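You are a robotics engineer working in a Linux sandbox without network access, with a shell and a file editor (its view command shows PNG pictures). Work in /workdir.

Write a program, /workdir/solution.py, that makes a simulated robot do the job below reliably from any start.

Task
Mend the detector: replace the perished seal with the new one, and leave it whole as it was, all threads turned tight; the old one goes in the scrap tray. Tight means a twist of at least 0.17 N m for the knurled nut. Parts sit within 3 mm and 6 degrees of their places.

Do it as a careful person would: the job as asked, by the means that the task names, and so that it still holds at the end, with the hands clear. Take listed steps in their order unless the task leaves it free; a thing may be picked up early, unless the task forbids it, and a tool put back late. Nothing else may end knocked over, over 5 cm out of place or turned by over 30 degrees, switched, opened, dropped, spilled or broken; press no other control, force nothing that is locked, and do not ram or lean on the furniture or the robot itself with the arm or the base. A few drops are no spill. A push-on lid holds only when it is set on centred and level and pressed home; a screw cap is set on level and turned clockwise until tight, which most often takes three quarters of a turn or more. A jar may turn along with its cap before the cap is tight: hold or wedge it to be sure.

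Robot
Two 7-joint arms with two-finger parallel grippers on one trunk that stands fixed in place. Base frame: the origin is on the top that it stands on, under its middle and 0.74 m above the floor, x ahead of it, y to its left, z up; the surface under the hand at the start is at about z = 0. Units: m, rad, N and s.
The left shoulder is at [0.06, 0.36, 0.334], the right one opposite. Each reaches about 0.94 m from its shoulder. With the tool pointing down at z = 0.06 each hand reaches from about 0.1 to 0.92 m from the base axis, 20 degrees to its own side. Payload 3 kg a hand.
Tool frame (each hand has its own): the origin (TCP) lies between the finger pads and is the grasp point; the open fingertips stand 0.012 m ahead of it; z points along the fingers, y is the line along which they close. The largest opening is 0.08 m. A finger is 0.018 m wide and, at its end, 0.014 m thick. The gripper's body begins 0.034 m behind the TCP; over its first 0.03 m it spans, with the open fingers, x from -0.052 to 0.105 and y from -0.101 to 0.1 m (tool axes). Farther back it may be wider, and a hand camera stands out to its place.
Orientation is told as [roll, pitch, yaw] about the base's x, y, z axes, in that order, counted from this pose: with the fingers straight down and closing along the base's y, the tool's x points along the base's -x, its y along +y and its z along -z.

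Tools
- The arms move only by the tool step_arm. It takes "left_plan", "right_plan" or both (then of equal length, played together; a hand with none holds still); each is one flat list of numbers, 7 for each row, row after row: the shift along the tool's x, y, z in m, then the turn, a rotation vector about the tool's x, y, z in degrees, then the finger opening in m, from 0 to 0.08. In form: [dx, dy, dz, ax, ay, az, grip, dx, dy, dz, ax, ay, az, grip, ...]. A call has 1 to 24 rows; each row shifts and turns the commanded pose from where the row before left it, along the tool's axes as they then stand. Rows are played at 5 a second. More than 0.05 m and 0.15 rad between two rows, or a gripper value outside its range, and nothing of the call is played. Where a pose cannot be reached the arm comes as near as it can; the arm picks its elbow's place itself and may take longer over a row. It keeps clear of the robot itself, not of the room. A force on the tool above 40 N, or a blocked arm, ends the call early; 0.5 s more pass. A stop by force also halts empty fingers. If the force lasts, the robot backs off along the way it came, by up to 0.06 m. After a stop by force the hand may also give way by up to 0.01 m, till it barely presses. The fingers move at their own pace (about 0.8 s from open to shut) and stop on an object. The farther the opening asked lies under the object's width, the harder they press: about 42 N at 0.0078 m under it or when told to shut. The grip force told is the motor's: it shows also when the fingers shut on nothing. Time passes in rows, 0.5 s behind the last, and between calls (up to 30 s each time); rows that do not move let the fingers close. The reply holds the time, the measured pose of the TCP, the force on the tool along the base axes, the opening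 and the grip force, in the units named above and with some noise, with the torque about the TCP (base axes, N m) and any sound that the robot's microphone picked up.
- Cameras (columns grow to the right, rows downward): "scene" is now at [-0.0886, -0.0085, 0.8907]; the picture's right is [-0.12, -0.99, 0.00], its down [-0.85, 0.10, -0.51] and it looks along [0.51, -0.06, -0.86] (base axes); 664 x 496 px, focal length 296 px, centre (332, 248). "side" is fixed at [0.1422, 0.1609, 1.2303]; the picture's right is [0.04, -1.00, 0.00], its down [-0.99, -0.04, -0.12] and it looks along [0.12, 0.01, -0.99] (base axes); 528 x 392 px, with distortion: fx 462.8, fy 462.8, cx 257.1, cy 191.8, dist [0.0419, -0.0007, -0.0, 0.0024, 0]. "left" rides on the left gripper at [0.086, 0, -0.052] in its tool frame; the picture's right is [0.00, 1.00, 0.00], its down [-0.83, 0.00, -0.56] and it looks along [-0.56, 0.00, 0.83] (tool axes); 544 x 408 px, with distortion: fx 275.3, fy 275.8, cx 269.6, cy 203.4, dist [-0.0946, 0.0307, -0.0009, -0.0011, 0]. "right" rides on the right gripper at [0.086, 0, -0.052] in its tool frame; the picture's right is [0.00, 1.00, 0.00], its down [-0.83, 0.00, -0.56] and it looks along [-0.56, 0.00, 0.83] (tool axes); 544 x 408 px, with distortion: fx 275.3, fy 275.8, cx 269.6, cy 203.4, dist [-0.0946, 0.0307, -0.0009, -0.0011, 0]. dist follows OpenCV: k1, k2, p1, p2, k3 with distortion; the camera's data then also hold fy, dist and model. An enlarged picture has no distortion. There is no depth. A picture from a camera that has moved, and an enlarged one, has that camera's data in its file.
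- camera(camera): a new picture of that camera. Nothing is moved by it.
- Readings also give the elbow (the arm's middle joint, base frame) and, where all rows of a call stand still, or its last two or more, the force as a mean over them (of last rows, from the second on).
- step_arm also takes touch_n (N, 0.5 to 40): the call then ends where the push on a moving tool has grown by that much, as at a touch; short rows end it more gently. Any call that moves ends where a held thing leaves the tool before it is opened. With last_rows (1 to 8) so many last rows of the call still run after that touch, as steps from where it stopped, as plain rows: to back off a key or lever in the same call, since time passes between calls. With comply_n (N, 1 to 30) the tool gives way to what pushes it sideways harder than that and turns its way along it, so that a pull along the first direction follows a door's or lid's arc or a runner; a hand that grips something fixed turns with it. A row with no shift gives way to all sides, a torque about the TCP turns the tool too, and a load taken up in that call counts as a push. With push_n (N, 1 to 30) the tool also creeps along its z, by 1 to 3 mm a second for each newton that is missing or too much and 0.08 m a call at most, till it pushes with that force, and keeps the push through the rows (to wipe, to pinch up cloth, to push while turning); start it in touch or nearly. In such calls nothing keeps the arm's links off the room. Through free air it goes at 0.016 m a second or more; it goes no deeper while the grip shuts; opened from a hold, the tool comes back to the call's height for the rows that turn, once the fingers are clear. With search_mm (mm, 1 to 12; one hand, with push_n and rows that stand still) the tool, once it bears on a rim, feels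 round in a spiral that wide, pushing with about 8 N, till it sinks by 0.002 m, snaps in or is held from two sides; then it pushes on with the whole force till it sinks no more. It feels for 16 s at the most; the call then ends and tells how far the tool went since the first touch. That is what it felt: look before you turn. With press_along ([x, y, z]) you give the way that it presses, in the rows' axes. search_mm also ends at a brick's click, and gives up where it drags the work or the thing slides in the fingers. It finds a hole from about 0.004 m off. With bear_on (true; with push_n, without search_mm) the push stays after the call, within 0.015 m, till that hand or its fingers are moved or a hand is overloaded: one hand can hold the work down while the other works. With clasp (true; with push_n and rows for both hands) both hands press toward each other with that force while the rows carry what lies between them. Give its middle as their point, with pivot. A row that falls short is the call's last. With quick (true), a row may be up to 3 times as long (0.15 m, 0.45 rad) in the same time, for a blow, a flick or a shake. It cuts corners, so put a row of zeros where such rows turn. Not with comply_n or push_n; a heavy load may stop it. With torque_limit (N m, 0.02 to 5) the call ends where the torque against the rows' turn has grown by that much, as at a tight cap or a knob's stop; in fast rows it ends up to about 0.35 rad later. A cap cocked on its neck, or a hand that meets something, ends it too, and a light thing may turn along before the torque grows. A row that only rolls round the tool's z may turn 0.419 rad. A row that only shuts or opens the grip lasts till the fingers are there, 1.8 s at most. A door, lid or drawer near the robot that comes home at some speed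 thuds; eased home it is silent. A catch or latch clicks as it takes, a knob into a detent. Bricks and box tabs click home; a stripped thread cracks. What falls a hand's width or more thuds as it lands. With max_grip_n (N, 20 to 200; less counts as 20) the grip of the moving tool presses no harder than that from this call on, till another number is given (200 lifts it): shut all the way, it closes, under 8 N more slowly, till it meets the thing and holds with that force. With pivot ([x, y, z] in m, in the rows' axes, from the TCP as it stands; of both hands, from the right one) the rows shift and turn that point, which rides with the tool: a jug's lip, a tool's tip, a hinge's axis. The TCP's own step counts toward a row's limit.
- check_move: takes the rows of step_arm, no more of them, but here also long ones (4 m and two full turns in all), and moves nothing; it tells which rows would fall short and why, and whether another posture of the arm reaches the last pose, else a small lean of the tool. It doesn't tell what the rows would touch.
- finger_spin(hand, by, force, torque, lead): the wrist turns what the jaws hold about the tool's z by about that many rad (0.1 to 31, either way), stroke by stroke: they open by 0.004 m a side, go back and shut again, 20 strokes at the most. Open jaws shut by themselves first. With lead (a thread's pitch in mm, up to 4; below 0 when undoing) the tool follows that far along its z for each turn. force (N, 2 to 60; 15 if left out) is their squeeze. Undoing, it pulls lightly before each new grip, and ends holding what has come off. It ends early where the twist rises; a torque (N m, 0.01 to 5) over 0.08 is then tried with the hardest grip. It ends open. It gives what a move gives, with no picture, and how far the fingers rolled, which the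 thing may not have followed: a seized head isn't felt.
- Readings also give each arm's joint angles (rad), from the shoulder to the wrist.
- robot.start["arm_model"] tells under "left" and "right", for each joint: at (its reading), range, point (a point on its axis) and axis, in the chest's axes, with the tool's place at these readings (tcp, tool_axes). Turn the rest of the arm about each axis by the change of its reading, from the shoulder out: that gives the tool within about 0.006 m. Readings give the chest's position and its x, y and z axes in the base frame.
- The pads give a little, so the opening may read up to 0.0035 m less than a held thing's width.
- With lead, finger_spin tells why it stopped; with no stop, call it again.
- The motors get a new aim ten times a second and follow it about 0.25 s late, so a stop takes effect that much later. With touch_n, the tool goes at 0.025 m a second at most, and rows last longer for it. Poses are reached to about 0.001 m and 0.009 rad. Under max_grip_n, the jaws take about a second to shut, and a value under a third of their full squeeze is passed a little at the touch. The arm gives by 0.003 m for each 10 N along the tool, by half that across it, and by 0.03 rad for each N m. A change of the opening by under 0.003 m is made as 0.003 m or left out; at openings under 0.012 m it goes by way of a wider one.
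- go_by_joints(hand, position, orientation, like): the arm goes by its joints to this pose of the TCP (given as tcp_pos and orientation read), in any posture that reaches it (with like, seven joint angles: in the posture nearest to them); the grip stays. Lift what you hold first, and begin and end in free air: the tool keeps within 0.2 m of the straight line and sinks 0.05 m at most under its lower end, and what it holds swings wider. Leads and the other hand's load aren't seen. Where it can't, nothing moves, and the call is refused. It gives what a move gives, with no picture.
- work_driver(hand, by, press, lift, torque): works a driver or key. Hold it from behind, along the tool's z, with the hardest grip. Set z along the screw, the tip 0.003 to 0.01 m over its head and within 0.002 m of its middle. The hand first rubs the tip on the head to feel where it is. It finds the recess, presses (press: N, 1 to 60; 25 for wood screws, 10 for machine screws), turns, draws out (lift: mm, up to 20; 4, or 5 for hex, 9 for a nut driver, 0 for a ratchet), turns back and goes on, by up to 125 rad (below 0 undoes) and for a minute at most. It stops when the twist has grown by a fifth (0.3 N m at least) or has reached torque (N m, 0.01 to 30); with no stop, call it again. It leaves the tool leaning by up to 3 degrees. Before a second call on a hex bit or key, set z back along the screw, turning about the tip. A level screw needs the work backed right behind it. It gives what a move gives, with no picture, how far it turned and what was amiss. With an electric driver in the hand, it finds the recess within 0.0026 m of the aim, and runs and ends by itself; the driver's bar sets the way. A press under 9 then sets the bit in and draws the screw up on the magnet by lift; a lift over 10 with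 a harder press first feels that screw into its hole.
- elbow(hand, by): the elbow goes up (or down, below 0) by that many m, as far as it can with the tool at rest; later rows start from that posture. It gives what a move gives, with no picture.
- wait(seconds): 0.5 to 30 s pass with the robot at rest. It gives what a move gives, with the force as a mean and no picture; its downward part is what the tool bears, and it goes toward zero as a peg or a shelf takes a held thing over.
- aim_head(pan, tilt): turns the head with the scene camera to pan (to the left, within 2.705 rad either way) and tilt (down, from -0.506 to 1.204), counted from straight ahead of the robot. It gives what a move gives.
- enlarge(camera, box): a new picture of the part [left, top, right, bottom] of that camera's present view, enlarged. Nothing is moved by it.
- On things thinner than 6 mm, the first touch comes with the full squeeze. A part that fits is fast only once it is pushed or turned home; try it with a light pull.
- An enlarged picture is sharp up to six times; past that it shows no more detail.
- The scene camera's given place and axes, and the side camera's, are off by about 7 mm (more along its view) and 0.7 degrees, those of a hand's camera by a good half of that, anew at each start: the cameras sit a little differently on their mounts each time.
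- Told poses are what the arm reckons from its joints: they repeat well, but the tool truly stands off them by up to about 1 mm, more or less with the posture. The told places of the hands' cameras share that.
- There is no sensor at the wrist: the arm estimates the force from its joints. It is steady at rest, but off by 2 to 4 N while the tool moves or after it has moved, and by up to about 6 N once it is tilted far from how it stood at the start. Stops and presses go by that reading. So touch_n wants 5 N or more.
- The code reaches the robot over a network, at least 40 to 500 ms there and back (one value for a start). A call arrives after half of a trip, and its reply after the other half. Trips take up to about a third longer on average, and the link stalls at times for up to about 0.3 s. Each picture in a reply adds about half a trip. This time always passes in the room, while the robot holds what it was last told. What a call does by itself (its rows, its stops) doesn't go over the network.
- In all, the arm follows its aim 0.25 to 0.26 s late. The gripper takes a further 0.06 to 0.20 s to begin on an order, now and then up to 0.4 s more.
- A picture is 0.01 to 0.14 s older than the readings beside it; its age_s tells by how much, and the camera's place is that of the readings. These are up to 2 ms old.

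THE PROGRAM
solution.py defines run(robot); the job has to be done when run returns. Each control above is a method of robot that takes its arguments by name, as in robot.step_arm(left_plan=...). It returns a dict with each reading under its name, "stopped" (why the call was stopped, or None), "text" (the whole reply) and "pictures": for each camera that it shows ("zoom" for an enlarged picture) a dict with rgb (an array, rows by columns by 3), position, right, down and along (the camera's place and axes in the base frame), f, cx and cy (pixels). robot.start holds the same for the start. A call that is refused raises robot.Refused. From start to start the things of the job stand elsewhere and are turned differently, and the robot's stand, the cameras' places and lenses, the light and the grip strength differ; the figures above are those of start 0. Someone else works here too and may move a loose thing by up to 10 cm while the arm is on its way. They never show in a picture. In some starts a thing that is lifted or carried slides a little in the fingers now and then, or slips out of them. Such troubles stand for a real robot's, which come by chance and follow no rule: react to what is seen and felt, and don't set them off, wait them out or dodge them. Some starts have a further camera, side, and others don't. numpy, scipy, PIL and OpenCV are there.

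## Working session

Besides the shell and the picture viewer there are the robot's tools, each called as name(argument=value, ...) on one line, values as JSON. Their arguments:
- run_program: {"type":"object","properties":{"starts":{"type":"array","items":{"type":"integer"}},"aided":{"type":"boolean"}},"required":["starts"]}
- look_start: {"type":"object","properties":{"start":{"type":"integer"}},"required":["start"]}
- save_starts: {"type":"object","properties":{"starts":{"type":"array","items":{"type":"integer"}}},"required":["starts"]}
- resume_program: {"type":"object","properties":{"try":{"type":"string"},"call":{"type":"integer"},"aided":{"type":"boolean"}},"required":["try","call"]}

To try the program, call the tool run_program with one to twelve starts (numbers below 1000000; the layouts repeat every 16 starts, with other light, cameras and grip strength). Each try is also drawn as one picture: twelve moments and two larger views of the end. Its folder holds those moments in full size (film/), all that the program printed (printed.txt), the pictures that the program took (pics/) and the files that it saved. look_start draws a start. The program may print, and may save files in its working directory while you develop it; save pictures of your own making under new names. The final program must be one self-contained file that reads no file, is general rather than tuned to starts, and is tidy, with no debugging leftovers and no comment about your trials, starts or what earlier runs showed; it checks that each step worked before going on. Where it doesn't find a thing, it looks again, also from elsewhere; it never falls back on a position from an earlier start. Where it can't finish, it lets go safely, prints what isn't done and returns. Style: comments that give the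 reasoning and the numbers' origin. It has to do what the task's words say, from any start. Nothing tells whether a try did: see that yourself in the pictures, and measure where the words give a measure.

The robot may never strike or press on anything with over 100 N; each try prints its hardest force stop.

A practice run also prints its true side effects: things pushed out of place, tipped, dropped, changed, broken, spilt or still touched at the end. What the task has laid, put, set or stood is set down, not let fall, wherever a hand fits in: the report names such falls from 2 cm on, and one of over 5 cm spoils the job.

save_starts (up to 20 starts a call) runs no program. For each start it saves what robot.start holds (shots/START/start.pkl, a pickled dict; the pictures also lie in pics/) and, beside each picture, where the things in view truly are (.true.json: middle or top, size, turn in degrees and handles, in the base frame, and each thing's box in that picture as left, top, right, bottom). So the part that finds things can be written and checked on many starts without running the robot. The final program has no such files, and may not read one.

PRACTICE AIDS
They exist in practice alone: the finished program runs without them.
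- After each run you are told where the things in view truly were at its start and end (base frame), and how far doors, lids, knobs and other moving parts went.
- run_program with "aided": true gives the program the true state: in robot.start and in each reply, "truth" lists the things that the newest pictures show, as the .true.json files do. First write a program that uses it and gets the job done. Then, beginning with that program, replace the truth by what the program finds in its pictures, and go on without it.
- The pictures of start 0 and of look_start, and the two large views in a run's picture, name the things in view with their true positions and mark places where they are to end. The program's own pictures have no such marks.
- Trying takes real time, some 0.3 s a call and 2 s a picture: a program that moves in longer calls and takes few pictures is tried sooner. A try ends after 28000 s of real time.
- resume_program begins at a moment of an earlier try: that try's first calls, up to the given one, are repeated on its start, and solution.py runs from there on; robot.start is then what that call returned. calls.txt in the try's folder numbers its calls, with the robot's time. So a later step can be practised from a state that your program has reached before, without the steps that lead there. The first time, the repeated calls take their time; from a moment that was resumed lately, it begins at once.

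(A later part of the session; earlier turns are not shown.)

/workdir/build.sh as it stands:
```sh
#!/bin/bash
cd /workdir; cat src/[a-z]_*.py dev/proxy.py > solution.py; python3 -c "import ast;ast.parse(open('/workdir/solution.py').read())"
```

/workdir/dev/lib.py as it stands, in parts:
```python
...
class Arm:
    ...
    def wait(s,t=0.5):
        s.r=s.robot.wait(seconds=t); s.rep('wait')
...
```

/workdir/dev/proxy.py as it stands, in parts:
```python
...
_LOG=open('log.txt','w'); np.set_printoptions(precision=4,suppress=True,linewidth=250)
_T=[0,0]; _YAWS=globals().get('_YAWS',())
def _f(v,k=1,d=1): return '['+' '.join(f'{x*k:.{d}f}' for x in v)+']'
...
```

```bash
cd /workdir && cat src/c_moving.py
```

```text
# ---------------------------------------------------------------------------- moving

SHOULDER = np.array([0.06, -0.36, 0.0])     # the right arm's first axis
CEILING = 0.36                              # a TCP this high clears all, with the tube in hand


class Trouble(Exception):
    """A step did not go as it should."""


class OutOfReach(Trouble):
    """The arm cannot get to a place, or there is no room for the hand."""


class Slipped(Trouble):
    """The held thing has left the fingers."""


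@dataclass
class Pose:
    place: np.ndarray
    yaw: float                  # counted on past a full turn, as the wrist winds
    pitch: float = 0.0
    roll: float = 0.0

    @property
    def axes(self):
        return turned(self.roll, self.pitch, self.yaw) @ DOWNWARD

    def at(self, z):
        return Pose(at_height(self.place, z), self.yaw, self.pitch, self.roll)

    def raised(self, by):
        return self.at(self.place[2] + by)

    def moved(self, by):
        return Pose(self.place + by, self.yaw, self.pitch, self.roll)

    @property
    def angles(self):
        return np.array([self.yaw, self.pitch, self.roll])

    def mixed(self, other, share):
        return Pose(self.place + share * (other.place - self.place),
                    *(self.angles + share * (other.angles - self.angles)))

    def towards(self, other, step, turn):
        """Evenly spaced poses on the way to another, that one included."""
        count = 1 + int(max(np.linalg.norm(other.place - self.place) / step,
                            np.abs(other.angles - self.angles).sum() / turn))
        return [self.mixed(other, (i + 1) / count) for i in range(count)]


def easy_yaw(place):
    """The yaw in the middle of the last joint's range (-209 to 119) with the hand upright."""
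    return np.degrees(np.arctan2(place[1] - SHOULDER[1], place[0] - SHOULDER[0])) + 45


def outward(pose):
    """How far the fingers point away from the shoulder. That bends the wrist backwards,
    which it can by 33 degrees only."""
    line = at_height(pose.place - SHOULDER, 0)
    return max(pose.axes[:, 2] @ line / np.linalg.norm(line), 0)


def box_points(xs, ys, zs, gap=0.014):
    sides = [np.linspace(a, b, 2 + int(abs(b - a) / gap)) for a, b in (xs, ys, zs)]
    points = np.stack(np.meshgrid(*sides), axis=-1).reshape(-1, 3)
    return points[((points == points.min(0)) | (points == points.max(0))).any(axis=1)]


def finger_points(opening, side):
    """One finger in the tool's axes: its pad, and its shank, which bends outward."""
    return [box_points((-0.0105, 0.0105), side * (opening / 2 + np.array(ys)), zs)
            for ys, zs in (((-0.001, 0.015), (0.013, -0.010)), ((0.003, 0.027), (-0.010, -0.040)))]


# The hand behind the fingers in the tool's axes: palm, the box on its back, the camera's
# bar and the last link. Only the faces towards the work are needed.
HAND = np.concatenate([box_points((-0.031, 0.031), (-0.101, 0.101), (-0.034, -0.047)),
                       box_points((-0.053, -0.040), (-0.035, 0.035), (-0.049, -0.086)),
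                       box_points((0.040, 0.105), (-0.022, 0.022), (-0.034, -0.047)),
                       box_points((-0.044, 0.044), (-0.044, 0.044), (-0.108, -0.220), 0.03)])


def hand_points(pose, opening):
    """Points on the hand and wrist in the base frame."""
    local = np.concatenate([HAND] + finger_points(opening, 1) + finger_points(opening, -1))
    # The wrist's housing (radius 0.05) sits 0.207 behind the TCP, 0.088 towards the arm.
    along = pose.axes[:, 2]
    back = pose.place - 0.207 * along
    arm = at_height(SHOULDER, back[2]) - back
    arm -= (arm @ along) * along
    housing = back + 0.088 * arm / (np.linalg.norm(arm) + 1e-9)
    return np.concatenate([local @ pose.axes.T + pose.place,
                           housing + box_points((-0.045, 0.045), (-0.045, 0.045), (-0.048, -0.048), 0.025)])


def row_between(last, pose, opening):
    """The row from one pose to the next, and the pose that it really ends at: the robot
    rounds each shift to 0.1 mm, which would add up over many rows."""
    shift = np.round(last.axes.T @ (pose.place - last.place), 4)
    spin = Rotation.from_matrix(last.axes.T @ pose.axes).as_rotvec(degrees=True)
    return [*shift, *spin, opening], Pose(last.place + last.axes @ shift, *pose.angles)


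class Hand:
    """The right hand, moved by poses in the base frame."""

    def __init__(self, robot):
        self.robot = robot
        self.adopt(robot.start)
        self.opening = min(self.width, 0.08)    # as last asked
        self.soft = False                       # whether what it last shut on gives way

    def adopt(self, reply):
        """Count on from the measured pose; the last joint tells which turn the yaw is on."""
        self.now = reply
        place = np.array(reply["right_tcp_pos"])
        self.aim = Pose(place, easy_yaw(place) - 45 - np.degrees(reply["right_joint angles"][6]))
        self.aim = self.pose                    # the commanded pose, which rows count from

    @property
    def pose(self):
        roll, pitch, yaw = np.degrees(self.now["right_orientation"])
        return Pose(np.array(self.now["right_tcp_pos"], float), nearest_angle(yaw, self.aim.yaw), pitch, roll)

    @property
    def width(self):
        return self.now["right_grip_width"]

    @property
    def grips(self):
        """Whether something is between the pads: empty jaws read 0.1 N, a soft seal 3 N."""
        return self.now["right_grip_force"] > 1.2 and self.width > 0.005

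    def rows(self, poses, step, turn):
        """The rows that lead through these poses, each with the pose that it ends at."""
        rows, last = [], self.aim
        for goal in poses:
            for pose in last.towards(goal, step, turn):
                rows.append(row_between(last, pose, self.opening))
                last = rows[-1][1]
        return rows

    def play(self, rows, **limits):
        """Play rows; False if a stop that was asked for, or a harmless one, ended them."""
        for first in range(0, len(rows), 24):
            part = rows[first:first + 24]
            self.now = self.robot.step_arm(
                right_plan=[float(v) for row, _ in part for v in row], **limits)
            stopped = self.now["stopped"]
            if stopped or "out of reach" in self.now["text"]:
                self.aim = self.aim.mixed(part[-1][1], 0.5)     # tells which turn the yaw is on
                self.aim = self.pose
                if stopped and "left the" in stopped:
                    if not (self.soft and self.grips):
                        raise Slipped("a part has slipped out of the fingers")
                    # A seal that gives way is taken for a loss, and the jaws may halt past
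                    # their aim. Opening them again, however little, would drop it.
                    self.opening = min(self.opening, self.width)
                    return False
                if stopped and limits and "passed its limit" not in stopped:
                    return False
                raise Trouble(stopped) if stopped else OutOfReach("a pose was out of reach")
            self.aim = part[-1][1]
        # Each move ends some 0.5 mm off at random: heed only a part of that, to stop drift.
        # Further off, something has pushed the hand, and the robot counts on from there.
        pushed = np.linalg.norm(self.aim.place - self.pose.place) > 0.0013
        self.aim = self.aim.mixed(self.pose, 1.0 if pushed else 0.3)
        return True

    def go(self, pose, step=0.04, touch=None):
        """Move to a pose by so much a row; False if a touch (N) ended it."""
        for _ in range(4):
            if self.play(self.rows([pose], step, 8.0), **({"touch_n": touch} if touch else {})):
                return True
            if "left the" not in self.now["stopped"]:
                break
        return False

    def settle(self, pose):
        """Go to a pose, and once or twice more if it is missed by more than the usual."""
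        for _ in range(3):
            self.go(pose, step=0.015)
            miss = Rotation.from_matrix(self.pose.axes.T @ pose.axes).magnitude()
            if np.linalg.norm(self.pose.place - pose.place) < 0.0008 and miss < np.radians(0.7):
                return

    def feel(self, pose, step=0.005, touch=7):
        """Go up or down to a pose unless something is met; gives how far short it ends.
        The force estimate wanders by 4 N, so a touch counts only if it comes twice at one height."""
        short = np.inf
        while not self.go(pose, step=step, touch=touch):
            before, short = short, abs(self.pose.place[2] - pose.place[2])
            if short > before - 0.001:
                return short
            step = min(step, 0.002)
        return 0.0

    def feel_in(self):
        """Press a held part that bears on a rim and circle till it sinks onto its peg."""
        self.play(2 * [([0] * 6 + [self.opening], self.aim)], push_n=8, search_mm=4)
        self.aim = self.pose

    def jaws(self, opening):
        self.opening = opening
        self.play([([0] * 6 + [opening], self.aim)])

    def shut_on(self, kind):
        self.soft = kind.soft
        self.jaws(kind.shut)

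    def twist(self, strokes, pace=24.0):
        """For each (opening, angle, rise): set the jaws, then roll anticlockwise and rise."""
        rows, last, goal = [], self.aim, self.aim
        for opening, angle, rise in strokes:
            count = int(np.ceil(abs(angle) / pace))
            rows.append(([0] * 6 + [opening], last))
            for _ in range(count):
                goal = Pose(goal.place + rise / count * UP, goal.yaw + angle / count, goal.pitch, goal.roll)
                rows.append(row_between(last, goal, opening))
                last = rows[-1][1]
            self.opening = opening
        self.play(rows)

    def let_twist_go(self, opening):
        """Open the jaws; gives the twist (N m) that they held against a clockwise turn. The
        estimate's error changes only when the arm moves, so it drops out of this difference."""
        held = self.now["right_moment"][2]
        self.jaws(opening)
        return held - self.now["right_moment"][2]

    def can_reach(self, poses):
        plan = [float(v) for row, _ in self.rows(poses, 1.0, 80.0) for v in row]
        try:
            return "fall short" not in self.robot.check_move(right_plan=plan)["text"]
        except self.robot.Refused:
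            return False

    def unwind(self):
        """From high up, go by the joints to an easy posture: elbow up, every joint mid-range."""
        place = np.array([0.35, -0.05, CEILING])
        yaw, bearing = np.radians([easy_yaw(place), easy_yaw(place) - 45]).tolist()
        # On its way the tool may sink by 0.05, so it starts from lower down only as a last resort.
        for least in (0.28, 0.28, 0.25, 0.21):
            with contextlib.suppress(self.robot.Refused):
                if self.pose.place[2] > least:
                    return self.adopt(self.robot.go_by_joints(
                        hand="right", position=place.tolist(), orientation=[0.0, 0.0, yaw],
                        like=[bearing - 0.5, -0.2, 0.5, 2.4, 0.1, 1.0, -0.8]))
            with contextlib.suppress(OutOfReach):   # cramped by the robot itself: a part by rows
                self.go(self.pose.mixed(Pose(place, easy_yaw(place)), 0.4), touch=15)


def park_left_arm(robot, work):
    """Swing the idle arm out to the left, with its shoulder's housing square to the work:
    pointing at it, the housing is in the right wrist's way."""
    model = robot.start["arm_model"]["left"]
    shoulder = model["point"][0]
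    bearing = np.arctan2(work[1] - shoulder[1], work[0] - shoulder[0])
    joints = [-bearing, -0.25, bearing - 0.55, 1.8, 0.0, 1.3, 0.0]
    turn, shift = np.eye(3), np.zeros(3)
    for angle, at, axis, point in zip(joints, model["at"], model["axis"], model["point"]):
        step = Rotation.from_rotvec(np.array(axis) * (angle - at)).as_matrix()
        turn, shift = turn @ step, shift + turn @ (point - step @ point)
    chest = np.array(robot.start["chest axes"]).T
    place = chest @ (turn @ model["tcp"] + shift) + robot.start["chest position"]
    axes = chest @ turn @ np.array(model["tool_axes"]).T
    robot.go_by_joints(hand="left", position=place.tolist(), like=[float(j) for j in joints],
                       orientation=Rotation.from_matrix(axes @ DOWNWARD).as_euler("xyz").tolist())


# -------------------------------------------------------------------- room for the hand

def block_gap(points, place, yaw, half_length, half_width, radius, top):
    """The points' distances from a block with rounded corners that stands on the table."""
    offset = points - place
    level = np.hypot(np.maximum(abs(offset @ heading(yaw)) - half_length, 0),
                     np.maximum(abs(offset @ heading(yaw + 90)) - half_width, 0))
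    return np.hypot(np.maximum(level - radius, 0), np.maximum(points[..., 2] - top, 0))


def thing_gap(points, thing):
    if thing.kind is DETECTOR:      # base plate, hose barbs, body, float and the two studs
        blocks = [(0, 0.085, 0.055, 0, BASE_PLATE - 0.002), (0, 0.085, 0.008, 0, 0.032),
                  (0, 0.058, 0.030, 0, 0.042), (0, 0, 0, 0.020, FLOAT_TOP),
                  (STUD, 0, 0, 0.005, STUD_TOP), (-STUD, 0, 0, 0.005, STUD_TOP)]
    elif thing.kind in (HEAD, HEAD_BY_BOSS):        # plate and boss
        blocks = [(0, 0.054, 0.026, 0, 0.012), (0, 0, 0, 0.013, HEAD.height)]
    elif thing.kind is TRAY:
        blocks = [(0, 0.070, 0.055, 0, TRAY.height)]
    else:
        blocks = [(0, 0, 0, thing.kind.radius, thing.kind.height)]
    return np.min([block_gap(points, thing.place + x * heading(thing.yaw), thing.yaw, a, b, r,
                             thing.place[2] + top) for x, a, b, r, top in blocks], axis=0)


class Top:
    """Which part of the table is bare. All else on it, apart from the job's own things, is
    taken to be as tall as the leaflet's stand. Beyond its edge there may be a wall."""
    CENTRE, HALF, CELL, TALL = np.array([0.35, 0.0, 0.0]), 0.6, 0.005, 0.27

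    def __init__(self):
        self.points = grid(self.CENTRE, self.HALF, self.CELL, 0)
        self.bare = np.zeros(self.points.shape[:2], bool)
        self.from_taken = self.middle = np.zeros(self.bare.shape, np.float32)

    def add(self, view):
        pixels = view.pixel(self.points)
        self.bare |= sample(view.colour("table") * view.open, pixels) > 0.5

    def measure(self, things):
        """Work out the distances; the things' own ground and what they hide count as bare."""
        for thing in things:
            self.bare |= thing_gap(self.points, thing) < 0.03
        taken = cv2.morphologyEx((~self.bare).astype(np.uint8), cv2.MORPH_OPEN, np.ones((4, 4)))
        self.from_taken = cv2.distanceTransform(1 - taken, cv2.DIST_L2, 5) * self.CELL
        # The table is the hull of the largest broad patch: other things may have its colour.
        patches, _ = cv2.findContours((self.from_taken > 0.05).astype(np.uint8),
                                      cv2.RETR_EXTERNAL, cv2.CHAIN_APPROX_SIMPLE)
        hull = cv2.fillConvexPoly(0 * taken, cv2.convexHull(max(patches, key=cv2.contourArea)), 1)
        self.middle = (cv2.distanceTransform(hull, cv2.DIST_L2, 5) * self.CELL > 0.06).astype(np.float32)

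    def cells(self, points):
        return (points[..., :2] - self.CENTRE[:2] + self.HALF) / self.CELL

    def gap(self, points):
        return np.hypot(sample(self.from_taken, self.cells(points)),
                        np.maximum(points[..., 2] - self.TALL, 0))

    def inland(self, points):
        """Whether the hand, 0.11 in radius, can turn over these points within the table's edge."""
        return sample(self.middle, self.cells(points)) > 0.5
```

```bash
cd /workdir && cat src/b_seeing.py; sed -n 225,243p runs/086_start83/calls.txt | tr '\n' ';'
```

```text
# ---------------------------------------------------------------------------- seeing

def sample(image, pixels):
    """The image's values at an array of (column, row), zero outside it."""
    flat = pixels.reshape(-1, 2).astype(np.float32)
    padded = np.pad(flat, ((0, -len(flat) % 1024), (0, 0))).reshape(-1, 1024, 2)  # remap's limit
    values = cv2.remap(image, padded, None, cv2.INTER_LINEAR)
    return values.reshape(-1, *image.shape[2:])[:len(flat)].reshape(
        pixels.shape[:-1] + image.shape[2:])


class View:
    """One picture without distortion, with its camera."""

    def __init__(self, picture, table=None):
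        self.told_axes = Rotation.from_matrix(
            np.array([picture[k] for k in ("right", "down", "along")], float)).as_matrix()
        self.told_place = np.array(picture["position"], float)
        self.focal, self.middle = picture["f"], np.array([picture["cx"], picture["cy"]])
        self.set_mount(np.zeros(6))
        rgb = cv2.GaussianBlur(np.asarray(picture["rgb"], np.float32), (0, 0), 0.8)
        # Ratios of the channels do not change with shade. Edges are judged on a flatter
        # logarithm, since the grain would rule in the dark.
        logs = np.log(rgb + 2)
        self.warm, self.gold = logs[..., 0] - logs[..., 1], logs[..., 1] - logs[..., 2]
        self.light = logs[..., 1]
        self.tones = np.log(rgb + 15)
        self.open = np.ones(rgb.shape[:2], np.float32)      # 0 where the fingers are
        self.table = table                                  # the bare top's warm, gold, light

    def set_mount(self, mount, shift=0.0):
        """Correct the told camera by its mount's error, a shift and a turn (rad) in its own
        axes, and by a shift in the base frame."""
        self.axes = Rotation.from_rotvec(mount[3:]).as_matrix() @ self.told_axes
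        self.place = self.told_place + mount[:3] @ self.told_axes + shift

    def pixel(self, points):
        local = (points - self.place) @ self.axes.T
        return self.middle + self.focal * local[..., :2] / np.maximum(local[..., 2:], 1e-3)

    def hide(self, corners):
        hull = cv2.convexHull(np.clip(self.pixel(corners), -4000, 4000).astype(np.int32))
        cv2.fillConvexPoly(self.open, hull, 0.0)

    def learn_table(self):
        """Most of what lies in front of the robot is bare top, so the median is its colour."""
        pixels = self.pixel(grid((0.33, 0), 0.3, 0.01, 0))
        seen = pixels[sample(self.open, pixels) > 0.99]
        self.table = [np.median(sample(m, seen)) for m in (self.warm, self.gold, self.light)]

    def colour(self, name):
        """How surely each pixel has this colour. The bounds leave room for a camera's cast
        (about 0.1 in warm and gold) and for brass that glare has washed out."""
        warm, gold = self.warm - self.table[0], self.gold - self.table[1]
        blue = ramp(-self.warm - self.gold, 0.3, 0.7)
        not_orange = ramp(self.warm, 0.72, 0.58)
        return {
            "blue": lambda: blue,
            "red": lambda: ramp(self.warm - self.gold, 0.4, 0.7),
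            "brass": lambda: ramp(self.gold - self.warm, 0.15, 0.4) * not_orange,
            "tan": lambda: ramp(gold, 0.04, 0.12) * ramp(gold, 0.6, 0.45) * not_orange,
            "grey": lambda: ramp(-warm - gold, 0.1, 0.26) * (1 - blue),
            "table": lambda: (ramp(np.hypot(warm, 0.7 * gold), 0.22, 0.14)
                              * ramp(self.light - self.table[2], 0.85, 0.7)),
        }[name]().astype(np.float32)

    def share(self, name, points):
        """The share of these points that has this colour; up to half may be out of view."""
        pixels = self.pixel(points)
        seen = sample(self.open, pixels)
        return float((sample(self.colour(name), pixels) * seen).mean() / max(seen.mean(), 0.5))

    def spot(self, kind, near, reach, foot=0.0, count=4):
        """Where within reach the colours suit a thing that stands on this height, best
        first: the picture is redrawn from above at the height of the thing's top face."""
        cell = min(0.004, kind.radius / 8)
        points = grid(near, reach + kind.radius + 0.03, cell, foot + kind.face_z)
        pixels = self.pixel(points)
        seen = (sample(self.open, pixels) > 0.99).astype(np.float32)
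        painted = sample(self.colour(kind.colour), pixels) * seen
        stamp = grid((0, 0), kind.radius + 0.022, cell, 0)
        yaws = [0] if kind.round else np.arange(0, 180, 7.5)
        scores = []
        for yaw in yaws:
            x, y = stamp @ heading(yaw), stamp @ heading(yaw + 90)
            means = []
            for region in (kind.face(x, y), kind.around(x, y)):
                kernel = (region / region.sum()).astype(np.float32)
                means.append(cv2.filter2D(painted, -1, kernel)
                             / np.maximum(cv2.filter2D(seen, -1, kernel), 0.75))
            scores.append(means[0] - means[1])
        best, which = np.max(scores, axis=0), np.argmax(scores, axis=0)
        found = []
        while len(found) < count and best.max() > 0.35:
            at = np.unravel_index(best.argmax(), best.shape)
            if apart(points[at], near) < reach:
                found.append(Thing("", kind, at_height(points[at], foot), yaws[which[at]], best[at]))
            best[np.linalg.norm(points - points[at], axis=-1) < kind.radius * 1.2] = 0
        return found

    def contrast(self, pixels, across, step):
        """How much the tones change over two steps across an edge."""
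        change = sample(self.tones, pixels + step * across) - sample(self.tones, pixels - step * across)
        return np.linalg.norm(change, axis=-1)

    def fit(self, edges, place, axes, spans, frame=np.eye(3)):
        """Lay a thing's edges on the picture's, starting from this place and these axes.

        spans tells how far it may lie off along and about the frame's axes (0: not at all).
        Gives the six offsets found and the share of the edges that the picture bears out.
        """
        spans = np.array(spans, float)
        free = np.flatnonzero(spans)

        def posed(offsets, points):
            turn = frame @ Rotation.from_rotvec(offsets[..., 3:], degrees=True).as_matrix() @ frame.T
            return (points @ np.swapaxes(turn @ axes, -1, -2)
                    + (place + offsets[..., :3] @ frame.T)[..., None, :])

        def visible(offsets):
            points, ahead, out = (posed(offsets, edges[:, 0] + e)
                                  for e in (0, 1e-4 * edges[:, 1], edges[:, 2]))
            pixels = self.pixel(points)
            across = (self.pixel(ahead) - pixels) @ [[0, 1], [-1, 0]]
            across /= np.linalg.norm(across, axis=1, keepdims=True) + 1e-12
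            keep = ((np.sum((out - points) * (self.place - points), axis=1) > 0)
                    & (sample(self.open, pixels) > 0.99))
            return edges[keep, 0], pixels[keep], across[keep]

        offsets = np.zeros(6)
        points, pixels, across = visible(offsets)
        if len(points) < 24:
            return offsets, 0.0
        # First try the whole range, in steps that move the edges by 2.5 pixels.
        rates = [np.abs(np.sum((self.pixel(posed(np.eye(6)[i] * spans[i] / 100, points)) - pixels)
                               * across, axis=1)).mean() * 100 for i in free]
        steps = [np.linspace(-1, 1, 1 + 2 * int(np.clip(r / 2.0, 1, 14))) for r in rates]
        trials = np.zeros((np.prod([len(s) for s in steps]), 6))
        trials[:, free] = np.stack(np.meshgrid(*steps), axis=-1).reshape(-1, len(free)) * spans[free]
        strength = self.contrast(self.pixel(posed(trials, points[::2])), across[::2], 2.5)
        offsets = trials[np.mean(strength / (strength + 0.3), axis=1).argmax()]
        # Then draw each edge point to the nearest strong edge, over an ever shorter way.
        for way in (5.0, 3.0, 2.0):
            points, pixels, across = visible(offsets)
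            if len(points) < 24:
                return offsets, 0.0
            slides = np.linspace(-1.5, 1.5, 31) * way
            strength = self.contrast(pixels[:, None] + slides[:, None] * across[:, None],
                                     across[:, None], 1.0)
            best = (strength * np.exp(-0.5 * (slides / way) ** 2)).argmax(axis=1)
            weight = ramp(strength[np.arange(len(best)), best], 0.06, 0.2)

            def misses(values):
                offsets[free] = values * spans[free]
                moved = np.sum((self.pixel(posed(offsets, points)) - pixels) * across, axis=1)
                return np.r_[(moved - slides[best]) * weight, 0.3 * values]

            miss = misses(least_squares(misses, offsets[free] / spans[free], loss="cauchy").x)
        return offsets, float(np.mean(weight * (abs(miss[:len(weight)]) < 1.5 * weight + 1e-9)))

    def refine(self, thing, span=0.008, turn=8.0):
        """The thing as its edges place it, taken to stand level on the same height."""
        offsets, score = self.fit(thing.kind.edges, thing.place, turned(yaw=thing.yaw),
                                  [span, span, 0, 0, 0, 0 if thing.kind.round else turn])
        return Thing(thing.name, thing.kind, thing.place + offsets[:3], thing.yaw + offsets[5], score)

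    def refine_nut(self, seen):
        """How a loose nut lies: the way up that puts its hole on a dark spot, else on its side.
        The hole has a fifth of the face's light at most, 1.5 on the logarithm."""
        def hole_shows(nut):
            hole, face = (sample(self.light, self.pixel(nut.place + circle(r, NUT.height)[:, 0]))
                          for r in (0.0018, 0.0058))
            return np.median(face) - np.median(hole) > 0.9

        ways = [nut for nut in (self.refine(replace(seen, kind=kind)) for kind in (NUT, NUT_OVER))
                if hole_shows(nut)]
        ways = ways or [self.refine(replace(seen, kind=NUT_ON_SIDE, yaw=yaw), 0.012)
                        for yaw in range(0, 360, 15)]
        return max(ways, key=lambda nut: nut.score)


def calibrate(views, detector):
    """The hand camera's mounting error and the detector's place and yaw, from pictures of the
    two nuts taken from different sides and heights: a camera error turns with the hand,
    the nuts do not. Also gives the misfit in pixels."""
    sightings = []
    for view in views:
        view.set_mount(np.zeros(6))
        for side in (-1, 1):
            near = detector.place + side * STUD * heading(detector.yaw)
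            for nut in view.spot(NUT, near, 0.022, NUT.seat, count=1):
                # The camera is off most along its view, so the nut's distance is left free too.
                top = nut.place + NUT.height * UP
                sight = Rotation.align_vectors([view.place - top], [UP])[0].as_matrix()
                offsets, score = view.fit(NUT.edges, nut.place, np.eye(3),
                                          [0.006, 0.006, 0.012, 0, 0, 0], sight)
                if score > 0.45:
                    sightings.append((view, side, view.pixel(top + sight @ offsets[:3])))
    if len(sightings) < 8:
        return np.zeros(6), detector.place, detector.yaw, np.inf

    def misses(x):
        # The told spread, 4 mm (more along the view) and 0.4 degrees, weighs as 0.5 px.
        out = [x[:3] / [0.008, 0.008, 0.014], x[3:6] / 0.014]
        for view, side, pixel in sightings:
            view.set_mount(x[:6])
            top = at_height(x[6:8], NUT.seat + NUT.height) + side * STUD * heading(x[8])
            out.append(view.pixel(top) - pixel)
        return np.concatenate(out)

    best = least_squares(misses, np.r_[np.zeros(6), detector.place[:2], detector.yaw],
                         loss="soft_l1", x_scale=[1e-3] * 8 + [1]).x
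    return best[:6], at_height(best[6:8], 0), best[8], float(np.median(abs(misses(best)[6:])))

225 403.3 s enlarge;226 405.0 s step_arm;227 405.1 s enlarge;228 405.3 s check_move;229 406.6 s step_arm;230 407.5 s step_arm;231 410.1 s step_arm;232 411.8 s step_arm;233 414.0 s step_arm;234 415.3 s step_arm;235 416.4 s step_arm;236 417.8 s step_arm;237 421.0 s go_by_joints;238 421.1 s check_move;239 423.0 s step_arm;240 424.5 s step_arm;241 424.6 s enlarge;242 426.2 s step_arm;243 426.3 s enlarge;
```

```bash
cd /workdir && cat > solution.py <<'E'
def run(robot):
    s=robot.start
    print(s['text'])
    r=robot.camera(camera='right')
    for t in r.get('truth',[]): print(t)
    r=robot.wait(seconds=0.5); print(r['text'])
    r=robot.enlarge(camera='scene',box=[250,130,450,280])
    for t in r.get('truth',[]): print(t)
E
```

```text
(no output)
```

resume_program(try="086_start83", call=233, aided=true)

```text
start 83: the program ran to its end; ended at 415 s after 3 calls; force stops 0; side effects: fob tube is still touched; picture: runs/087_start83/film.png
truly, at the start (base frame, m): detector float middle [0.335, 0.14, 0.073], turned -90.0 degrees; seal middle [0.186, -0.046, 0.006], turned -38.0 degrees; sight tube middle [0.335, 0.14, 0.094], turned -90.0 degrees; vent head middle [0.335, 0.14, 0.164], turned -90.0 degrees; knurled nut middle [0.335, 0.181, 0.163], turned -90.0 degrees; knurled nut middle [0.335, 0.099, 0.163], turned -90.0 degrees; perished seal middle [0.335, 0.14, 0.048], turned -90.0 degrees; scrap tray top [0.31, -0.226, 0.004], turned -92.0 degrees; leaflet middle [0.506, 0.461, 0.133], turned -102.0 degrees
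truly, at the end (base frame, m): detector float middle [0.336, 0.139, 0.073], turned -90.0 degrees; seal middle [0.335, 0.139, 0.048], turned -56.0 degrees; sight tube middle [0.536, -0.084, 0.075], turned -96.0 degrees; top gasket middle [0.536, -0.085, 0.116], turned -96.0 degrees; vent head middle [0.185, 0.19, 0.021], turned -148.0 degrees; knurled nut middle [0.184, 0.091, 0.008], turned 116.0 degrees; knurled nut middle [0.36, -0.011, 0.008], turned 88.0 degrees; perished seal middle [0.311, -0.227, 0.01], turned -47.0 degrees; scrap tray top [0.31, -0.226, 0.004], turned -92.0 degrees; scrap tray middle [0.31, -0.226, 0.011], turned -92.0 degrees
7, 0.01], 'size': [0.054, 0.054, 0.012], 'yaw': -47.0, 'tilt': 0, 'foot_top_z': [0.004, 0.016]}
{'name': 'scrap tray', 'top': [0.31, -0.226, 0.004], 'size': [0.134, 0.104], 'yaw': -92.0}
{'name': 'scrap tray', 'centre': [0.31, -0.226, 0.011], 'size': [0.14, 0.11, 0.022], 'yaw': -92.0, 'tilt': 0, 'foot_top_z': [0.0, 0.022]}
time_s: 415.1
left_tcp_pos: [0.5234, 0.6787, 0.4814]
left_orientation: [-0.235, -0.12, 0.567]
left_force: [0.9, 1.2, -0.3]
left_mean force: [0.94, 1.15, -0.37]
left_moment: [-0.03, 0.14, -0.27]
left_grip_width: 0.08
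left_grip_force: 0.0
left_joint angles: [0.691, -0.246, -1.241, 1.801, 0.002, 1.299, -0.002]
left_elbow: [0.0702, 0.453, 0.6469]
right_tcp_pos: [0.535, -0.0848, 0.0965]
right_orientation: [-0.003, 0.003, 0.786]
right_force: [0.6, 0.2, -2.7]
right_mean force: [0.65, 0.31, -2.63]
right_moment: [-0.14, -0.06, -0.04]
right_grip_width: 0.049
right_grip_force: 26.0
right_joint angles: [-1.696, -0.639, 2.241, 2.169, 0.791, 0.71, -0.787]
right_elbow: [0.1529, -0.1399, 0.557]
chest position: [-0.0, -0.0001, 0.334]
chest axes: [[1.0, 0.0, 0.0], [0.0, 1.0, 0.0], [0.0, 0.0, 1.0]]
head pan, tilt: [0.002, 1.1]
{'name': 'detector float', 'centre': [0.336, 0.139, 0.073], 'size': [0.03, 0.03, 0.062], 'yaw': -90.0, 'tilt': 0, 'foot_top_z': [0.042, 0.104]}
{'name': 'seal', 'centre': [0.335, 0.139, 0.048], 'size': [0.054, 0.054, 0.012], 'yaw': -56.0, 'tilt': 0, 'foot_top_z': [0.042, 0.054]}
{'name': 'sight tube', 'centre': [0.536, -0.084, 0.075], 'size': [0.05, 0.05, 0.08], 'yaw': -96.0, 'tilt': 0, 'foot_top_z': [0.035, 0.115]}
{'name': 'top gasket', 'centre': [0.536, -0.085, 0.116], 'size': [0.05, 0.05, 0.015], 'yaw': -96.0, 'tilt': 0, 'foot_top_z': [0.109, 0.124]}
{'name': 'vent head', 'centre': [0.185, 0.19, 0.021], 'size': [0.108, 0.052, 0.042], 'yaw': -148.0, 'tilt': 0, 'foot_top_z': [0.0, 0.042]}
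{'name': 'knurled nut', 'centre': [0.184, 0.091, 0.008], 'size': [0.025, 0.025, 0.016], 'yaw': 116.0, 'tilt': 0, 'foot_top_z': [0.0, 0.016]}
{'name': 'knurled nut', 'centre': [0.36, -0.011, 0.008], 'size': [0.025, 0.025, 0.016], 'yaw': 88.0, 'tilt': 0, 'foot_top_z': [0.0, 0.016]}
{'name': 'perished seal', 'centre': [0.311, -0.227, 0.01], 'size': [0.054, 0.054, 0.012], 'yaw': -47.0, 'tilt': 0, 'foot_top_z': [0.004, 0.016]}
{'name': 'scrap tray', 'top': [0.31, -0.226, 0.004], 'size': [0.134, 0.104], 'yaw': -92.0}
{'name': 'scrap tray', 'centre': [0.31, -0.226, 0.011], 'size': [0.14, 0.11, 0.022], 'yaw': -92.0, 'tilt': 0, 'foot_top_z': [0.0, 0.022]}
```

resume_program(try="086_start83", call=234, aided=true)

```text
start 83: the program ran to its end; ended at 417 s after 3 calls; force stops 0; side effects: none; picture: runs/088_start83/film.png
truly, at the start (base frame, m): detector float middle [0.335, 0.14, 0.073], turned -90.0 degrees; seal middle [0.186, -0.046, 0.006], turned -38.0 degrees; sight tube middle [0.335, 0.14, 0.094], turned -90.0 degrees; vent head middle [0.335, 0.14, 0.164], turned -90.0 degrees; knurled nut middle [0.335, 0.181, 0.163], turned -90.0 degrees; knurled nut middle [0.335, 0.099, 0.163], turned -90.0 degrees; perished seal middle [0.335, 0.14, 0.048], turned -90.0 degrees; scrap tray top [0.31, -0.226, 0.004], turned -92.0 degrees; leaflet middle [0.506, 0.461, 0.133], turned -102.0 degrees
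truly, at the end (base frame, m): detector float middle [0.336, 0.139, 0.073], turned -90.0 degrees; seal middle [0.335, 0.139, 0.048], turned -56.0 degrees; sight tube middle [0.525, -0.077, 0.04], turned -81.0 degrees; top gasket middle [0.489, -0.012, 0.008], turned -43.0 degrees; vent head middle [0.185, 0.19, 0.021], turned -148.0 degrees; knurled nut middle [0.184, 0.091, 0.008], turned 116.0 degrees; knurled nut middle [0.36, -0.011, 0.008], turned 88.0 degrees; perished seal middle [0.311, -0.227, 0.01], turned -47.0 degrees; scrap tray top [0.31, -0.226, 0.004], turned -92.0 degrees; scrap tray middle [0.31, -0.226, 0.011], turned -92.0 degrees
': 116.0, 'tilt': 0, 'foot_top_z': [0.0, 0.016]}
{'name': 'knurled nut', 'centre': [0.36, -0.011, 0.008], 'size': [0.025, 0.025, 0.016], 'yaw': 88.0, 'tilt': 0, 'foot_top_z': [0.0, 0.016]}
{'name': 'scrap tray', 'centre': [0.31, -0.226, 0.011], 'size': [0.14, 0.11, 0.022], 'yaw': -92.0, 'tilt': 0, 'foot_top_z': [0.0, 0.022]}
time_s: 416.4
left_tcp_pos: [0.5233, 0.6787, 0.4814]
left_orientation: [-0.235, -0.12, 0.567]
left_force: [1.4, 1.1, -0.4]
left_mean force: [1.37, 1.28, -0.4]
left_moment: [0.04, 0.18, -0.25]
left_grip_width: 0.08
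left_grip_force: 0.0
left_joint angles: [0.691, -0.246, -1.241, 1.801, 0.002, 1.299, -0.002]
left_elbow: [0.0702, 0.453, 0.6469]
right_tcp_pos: [0.5349, -0.0848, 0.237]
right_orientation: [-0.003, -0.002, 0.786]
right_force: [-0.1, 0.7, -1.0]
right_mean force: [-0.13, 0.61, -0.88]
right_moment: [-0.04, -0.04, -0.05]
right_grip_width: 0.0435
right_grip_force: 0.1
right_joint angles: [-1.393, -0.377, 1.869, 2.164, 0.457, 0.911, -0.579]
right_elbow: [0.1129, -0.2099, 0.619]
chest position: [-0.0, -0.0001, 0.334]
chest axes: [[1.0, 0.0, 0.0], [0.0, 1.0, 0.0], [0.0, 0.0, 1.0]]
head pan, tilt: [0.002, 1.1]
{'name': 'detector float', 'centre': [0.336, 0.139, 0.073], 'size': [0.03, 0.03, 0.062], 'yaw': -90.0, 'tilt': 0, 'foot_top_z': [0.042, 0.104]}
{'name': 'seal', 'centre': [0.335, 0.139, 0.048], 'size': [0.054, 0.054, 0.012], 'yaw': -56.0, 'tilt': 0, 'foot_top_z': [0.042, 0.054]}
{'name': 'sight tube', 'centre': [0.525, -0.077, 0.04], 'size': [0.05, 0.05, 0.08], 'yaw': -81.0, 'tilt': 0, 'foot_top_z': [0.0, 0.08]}
{'name': 'top gasket', 'centre': [0.489, -0.012, 0.008], 'size': [0.05, 0.05, 0.015], 'yaw': -43.0, 'tilt': 180, 'foot_top_z': [0.0, 0.015]}
{'name': 'vent head', 'centre': [0.185, 0.19, 0.021], 'size': [0.108, 0.052, 0.042], 'yaw': -148.0, 'tilt': 0, 'foot_top_z': [0.0, 0.042]}
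{'name': 'knurled nut', 'centre': [0.184, 0.091, 0.008], 'size': [0.025, 0.025, 0.016], 'yaw': 116.0, 'tilt': 0, 'foot_top_z': [0.0, 0.016]}
{'name': 'knurled nut', 'centre': [0.36, -0.011, 0.008], 'size': [0.025, 0.025, 0.016], 'yaw': 88.0, 'tilt': 0, 'foot_top_z': [0.0, 0.016]}
{'name': 'perished seal', 'centre': [0.311, -0.227, 0.01], 'size': [0.054, 0.054, 0.012], 'yaw': -47.0, 'tilt': 0, 'foot_top_z': [0.004, 0.016]}
{'name': 'scrap tray', 'top': [0.31, -0.226, 0.004], 'size': [0.134, 0.104], 'yaw': -92.0}
{'name': 'scrap tray', 'centre': [0.31, -0.226, 0.011], 'size': [0.14, 0.11, 0.022], 'yaw': -92.0, 'tilt': 0, 'foot_top_z': [0.0, 0.022]}
```

```bash
cd /workdir && ./final.sh && cmp solution.py /tmp/final_v1.py && echo restored; for d in runs/*; do if [ -f $d/calls.txt ] && [ $(wc -l < $d/calls.txt) -gt 330 ]; then inj=$(grep -c -i -E "inject|def drop|DROP" $d/solution.py); t=$(grep -v -E '^Done' $d/printed.txt | grep -i -E "slip|Not done" | cut -c1-60 | tr '\n' '|' | cut -c1-260); echo "$(basename $d) inj=$inj $t"; fi; done | awk 'NF>2' ; ls runs | wc -l;  for d in runs/*; do if [ -f $d/calls.txt ] && [ $(wc -l < $d/calls.txt) -gt 330 ]; then echo $d; fi; done | wc -l
```

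```text
False 1768 lines
restored
034_start0 inj=0 Not done: first nut tight, last look|
034_start9 inj=0 Not done: first nut tight, last look|
041_start10 inj=1 second nut on: a part has slipped out of the fingers|
041_start11 inj=1 second nut on: a part has slipped out of the fingers|Not done: second nut on, first nut on, first nut snug, secon|
041_start18 inj=1 perished seal into the scrap tray: the perished seal has sli|Not done: perished seal into the scrap tray, new seal on, si|
041_start5 inj=1 vent head on: a part has slipped out of the fingers|second nut on: a part has slipped out of the fingers|second nut on: a part has slipped out of the fingers|
049_start10 inj=2 sight tube on: the sight tube has slipped|second nut on: a part has slipped out of the fingers|
049_start11 inj=2 second nut on: a part has slipped out of the fingers|
049_start13 inj=2 perished seal into the scrap tray: the perished seal has sli|
049_start37 inj=2 sight tube on: the sight tube has slipped|
049_start38 inj=2 perished seal into the scrap tray: a part has slipped out of|perished seal into the scrap tray: a part has slipped out of|Not done: perished seal into the scrap tray, new seal on, si|
049_start39 inj=2 first nut on: the knurled nut has slipped|
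049_start46 inj=2 Not done: second nut tight, first nut tight, last look|
059_start42 inj=3 perished seal into the scrap tray: the perished seal has sli|perished seal into the scrap tray: a part has slipped out of|perished seal into the scrap tray: a part has slipped out of|Not done: new seal on, sight tube on, vent head on, second n|
059_start48 inj=3 second nut off: a part has slipped out of the fingers|
062_start51 inj=3 perished seal into the scrap tray: a part has slipped out of|
062_start54 inj=3 Not done: new seal on, sight tube on, vent head on, second n|
064_start63 inj=3 vent head on: a part has slipped out of the fingers|
070_start54 inj=3 new seal on: a part has slipped out of the fingers|
075_start10 inj=7 second nut off: a part has slipped out of the fingers|
075_start5 inj=7 first nut off: a part has slipped out of the fingers|first nut off: a part has slipped out of the fingers|
076_start20 inj=7 perished seal into the scrap tray: a part has slipped out of|first nut on: a part has slipped out of the fingers|
076_start21 inj=7 perished seal into the scrap tray: a part has slipped out of|
076_start25 inj=7 vent head off: a part has slipped out of the fingers|vent head on: a part has slipped out of the fingers|
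080_start21 inj=7 second nut on: a part has slipped out of the fingers|
080_start32 inj=7 sight tube off: the sight tube has slipped|
080_start33 inj=7 sight tube off: a part has slipped out of the fingers|
080_start34 inj=7 perished seal into the scrap tray: the perished seal has sli|
080_start36 inj=7 perished seal into the scrap tray: a part has slipped out of|
080_start39 inj=7 first nut on: a part has slipped out of the fingers|
081_start39 inj=3 nut: a part has slipped out of the fingers|
083_start21 inj=3 nut: a part has slipped out of the fingers|
085_start78 inj=3 sight tube off: the sight tube has slipped|
085_start81 inj=3 second nut off: a part has slipped out of the fingers|perished seal into the scrap tray: a part has slipped out of|
086_start83 inj=3 sight tube on: a part has slipped out of the fingers|Not done: sight tube on, vent head on, second nut on, first |
086_start86 inj=3 first nut off: the knurled nut has slipped|
086_start91 inj=3 second nut off: a part has slipped out of the fingers|
086_start92 inj=3 perished seal into the scrap tray: the perished seal has sli|
086_start93 inj=3 first nut off: a part has slipped out of the fingers|vent head on: a part has slipped out of the fingers|vent head on: a part has slipped out of the fingers|
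232
141
```

```bash
cd /workdir && cp -r src /tmp/src_v1 && cp /tmp/final_v1.py final_v1.py.bak && sed -i "s/_YAWS=globals().get('_YAWS',())/_YAWS=globals().get('_YAWS',('sight tube',))/" dev/proxy.py && ./build.sh; cat exp/e22.py; cat exp/e21.py | head -40; ls t; cat ed.py
```

```text
def run(robot):
    job=restore(robot)
    try: job.take_off(job.nuts[WHICH])
    except Trouble as t: print(t)
    job.look()

def run(robot):
    job=restore(robot); hand=job.hand; seal=job.old_seal
    seal.place=np.array([0.2449,-0.0867,0.004])
    pose=grasp_pose(OLD_SEAL,seal.place,nearest_angle(job.tray.yaw+90,hand.pose.yaw,180))
    hand.go(pose.at(0.13))
    job.grasp(seal,pose)
    hand.go(pose.at(0.15)); out=pose.moved(np.array([0.11,0.04,0])); hand.go(out.at(0.15)); job.look()
    robot.wait(seconds=2)
    hand.go(pose.at(0.15)); hand.go(pose.at(0.05))
    job.lower(pose); job.let_go(seal.place); hand.go(pose.at(0.13)); job.look()
c52.py
cal2.py
calib1.py
common.py
job.py
mont.py
t1.py
t10.py
t2.py
t20.py
t21.py
t22.py
t23.py
t24.py
t25.py
t3.py
t4.py
t5.py
t6.py
t7.py
t8.py
t9.py
tan.py
top.py
def sub(fn,a,b):
    fn='/workdir/src/'+{'a':'a_parts.py','b':'b_seeing.py','c':'c_moving.py','d':'d_job.py'}[fn]
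    s=open(fn).read(); assert s.count(a)==1,(fn,a,s.count(a)); open(fn,'w').write(s.replace(a,b))
```

run_program(starts=[81,83], aided=true)

```text
start 81: the program ran to its end; ended at 971 s after 436 calls; force stops 0; side effects: none; picture: runs/089_start81/film.png
truly, at the start (base frame, m): detector float middle [0.235, 0.14, 0.073], turned -90.0 degrees; seal middle [0.188, -0.008, 0.006], turned 86.0 degrees; sight tube middle [0.235, 0.14, 0.094], turned -90.0 degrees; vent head middle [0.235, 0.14, 0.164], turned -90.0 degrees; knurled nut middle [0.235, 0.181, 0.163], turned -90.0 degrees; knurled nut middle [0.235, 0.099, 0.163], turned -90.0 degrees; perished seal middle [0.235, 0.14, 0.048], turned -90.0 degrees; scrap tray top [0.252, -0.234, 0.004], turned -127.0 degrees; leaflet middle [0.501, 0.371, 0.133], turned -82.0 degrees
truly, at the end (base frame, m): detector float middle [0.235, 0.14, 0.073], turned -90.0 degrees; seal middle [0.235, 0.14, 0.048], turned 66.0 degrees; sight tube middle [0.235, 0.139, 0.094], turned -75.0 degrees; vent head middle [0.236, 0.141, 0.164], turned -90.0 degrees; knurled nut middle [0.235, 0.181, 0.163], turned 75.0 degrees; knurled nut middle [0.235, 0.099, 0.163], turned 91.0 degrees; perished seal middle [0.255, -0.235, 0.01], turned -82.0 degrees; scrap tray top [0.252, -0.234, 0.004], turned -127.0 degrees; leaflet middle [0.501, 0.371, 0.133], turned -82.0 degrees
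second nut off: a part has slipped out of the fingers
first nut on: a part has slipped out of the fingers
Done: the new seal is in, the perished one in the scrap tray, and both nuts are tight.

start 83: the program ran to its end; ended at 819 s after 430 calls; force stops 0; side effects: none; picture: runs/089_start83/film.png
truly, at the start (base frame, m): detector float middle [0.335, 0.14, 0.073], turned -90.0 degrees; seal middle [0.186, -0.046, 0.006], turned -38.0 degrees; sight tube middle [0.335, 0.14, 0.094], turned -90.0 degrees; vent head middle [0.335, 0.14, 0.164], turned -90.0 degrees; knurled nut middle [0.335, 0.181, 0.163], turned -90.0 degrees; knurled nut middle [0.335, 0.099, 0.163], turned -90.0 degrees; perished seal middle [0.335, 0.14, 0.048], turned -90.0 degrees; scrap tray top [0.31, -0.226, 0.004], turned -92.0 degrees; leaflet middle [0.506, 0.461, 0.133], turned -102.0 degrees
truly, at the end (base frame, m): detector float middle [0.334, 0.139, 0.073], turned -89.0 degrees; seal middle [0.186, -0.046, 0.006], turned -38.0 degrees; sight tube middle [0.534, -0.085, 0.04], turned -96.0 degrees; top gasket middle [0.534, -0.085, 0.082], turned -96.0 degrees; vent head middle [0.185, 0.19, 0.021], turned -147.0 degrees; knurled nut middle [0.184, 0.09, 0.008], turned 104.0 degrees; knurled nut middle [0.36, -0.01, 0.008], turned 95.0 degrees; perished seal middle [0.332, 0.138, 0.06], turned -97.0 degrees; scrap tray top [0.31, -0.226, 0.004], turned -92.0 degrees; scrap tray middle [0.31, -0.226, 0.011], turned -92.0 degrees
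perished seal into the scrap tray: a part has slipped out of the fingers
perished seal into the scrap tray: the perished seal does not come up
perished seal into the scrap tray: the perished seal does not come up
perished seal into the scrap tray: the perished seal does not come up
perished seal into the scrap tray: the perished seal does not come up
perished seal into the scrap tray: the perished seal does not come up
perished seal into the scrap tray: the perished seal does not come up
perished seal into the scrap tray: the perished seal does not come up
Not done: perished seal into the scrap tray, new seal on, sight tube on, vent head on, second nut on, first nut on, first nut snug, second nut snug, second nut tight, first nut tight, last look
```

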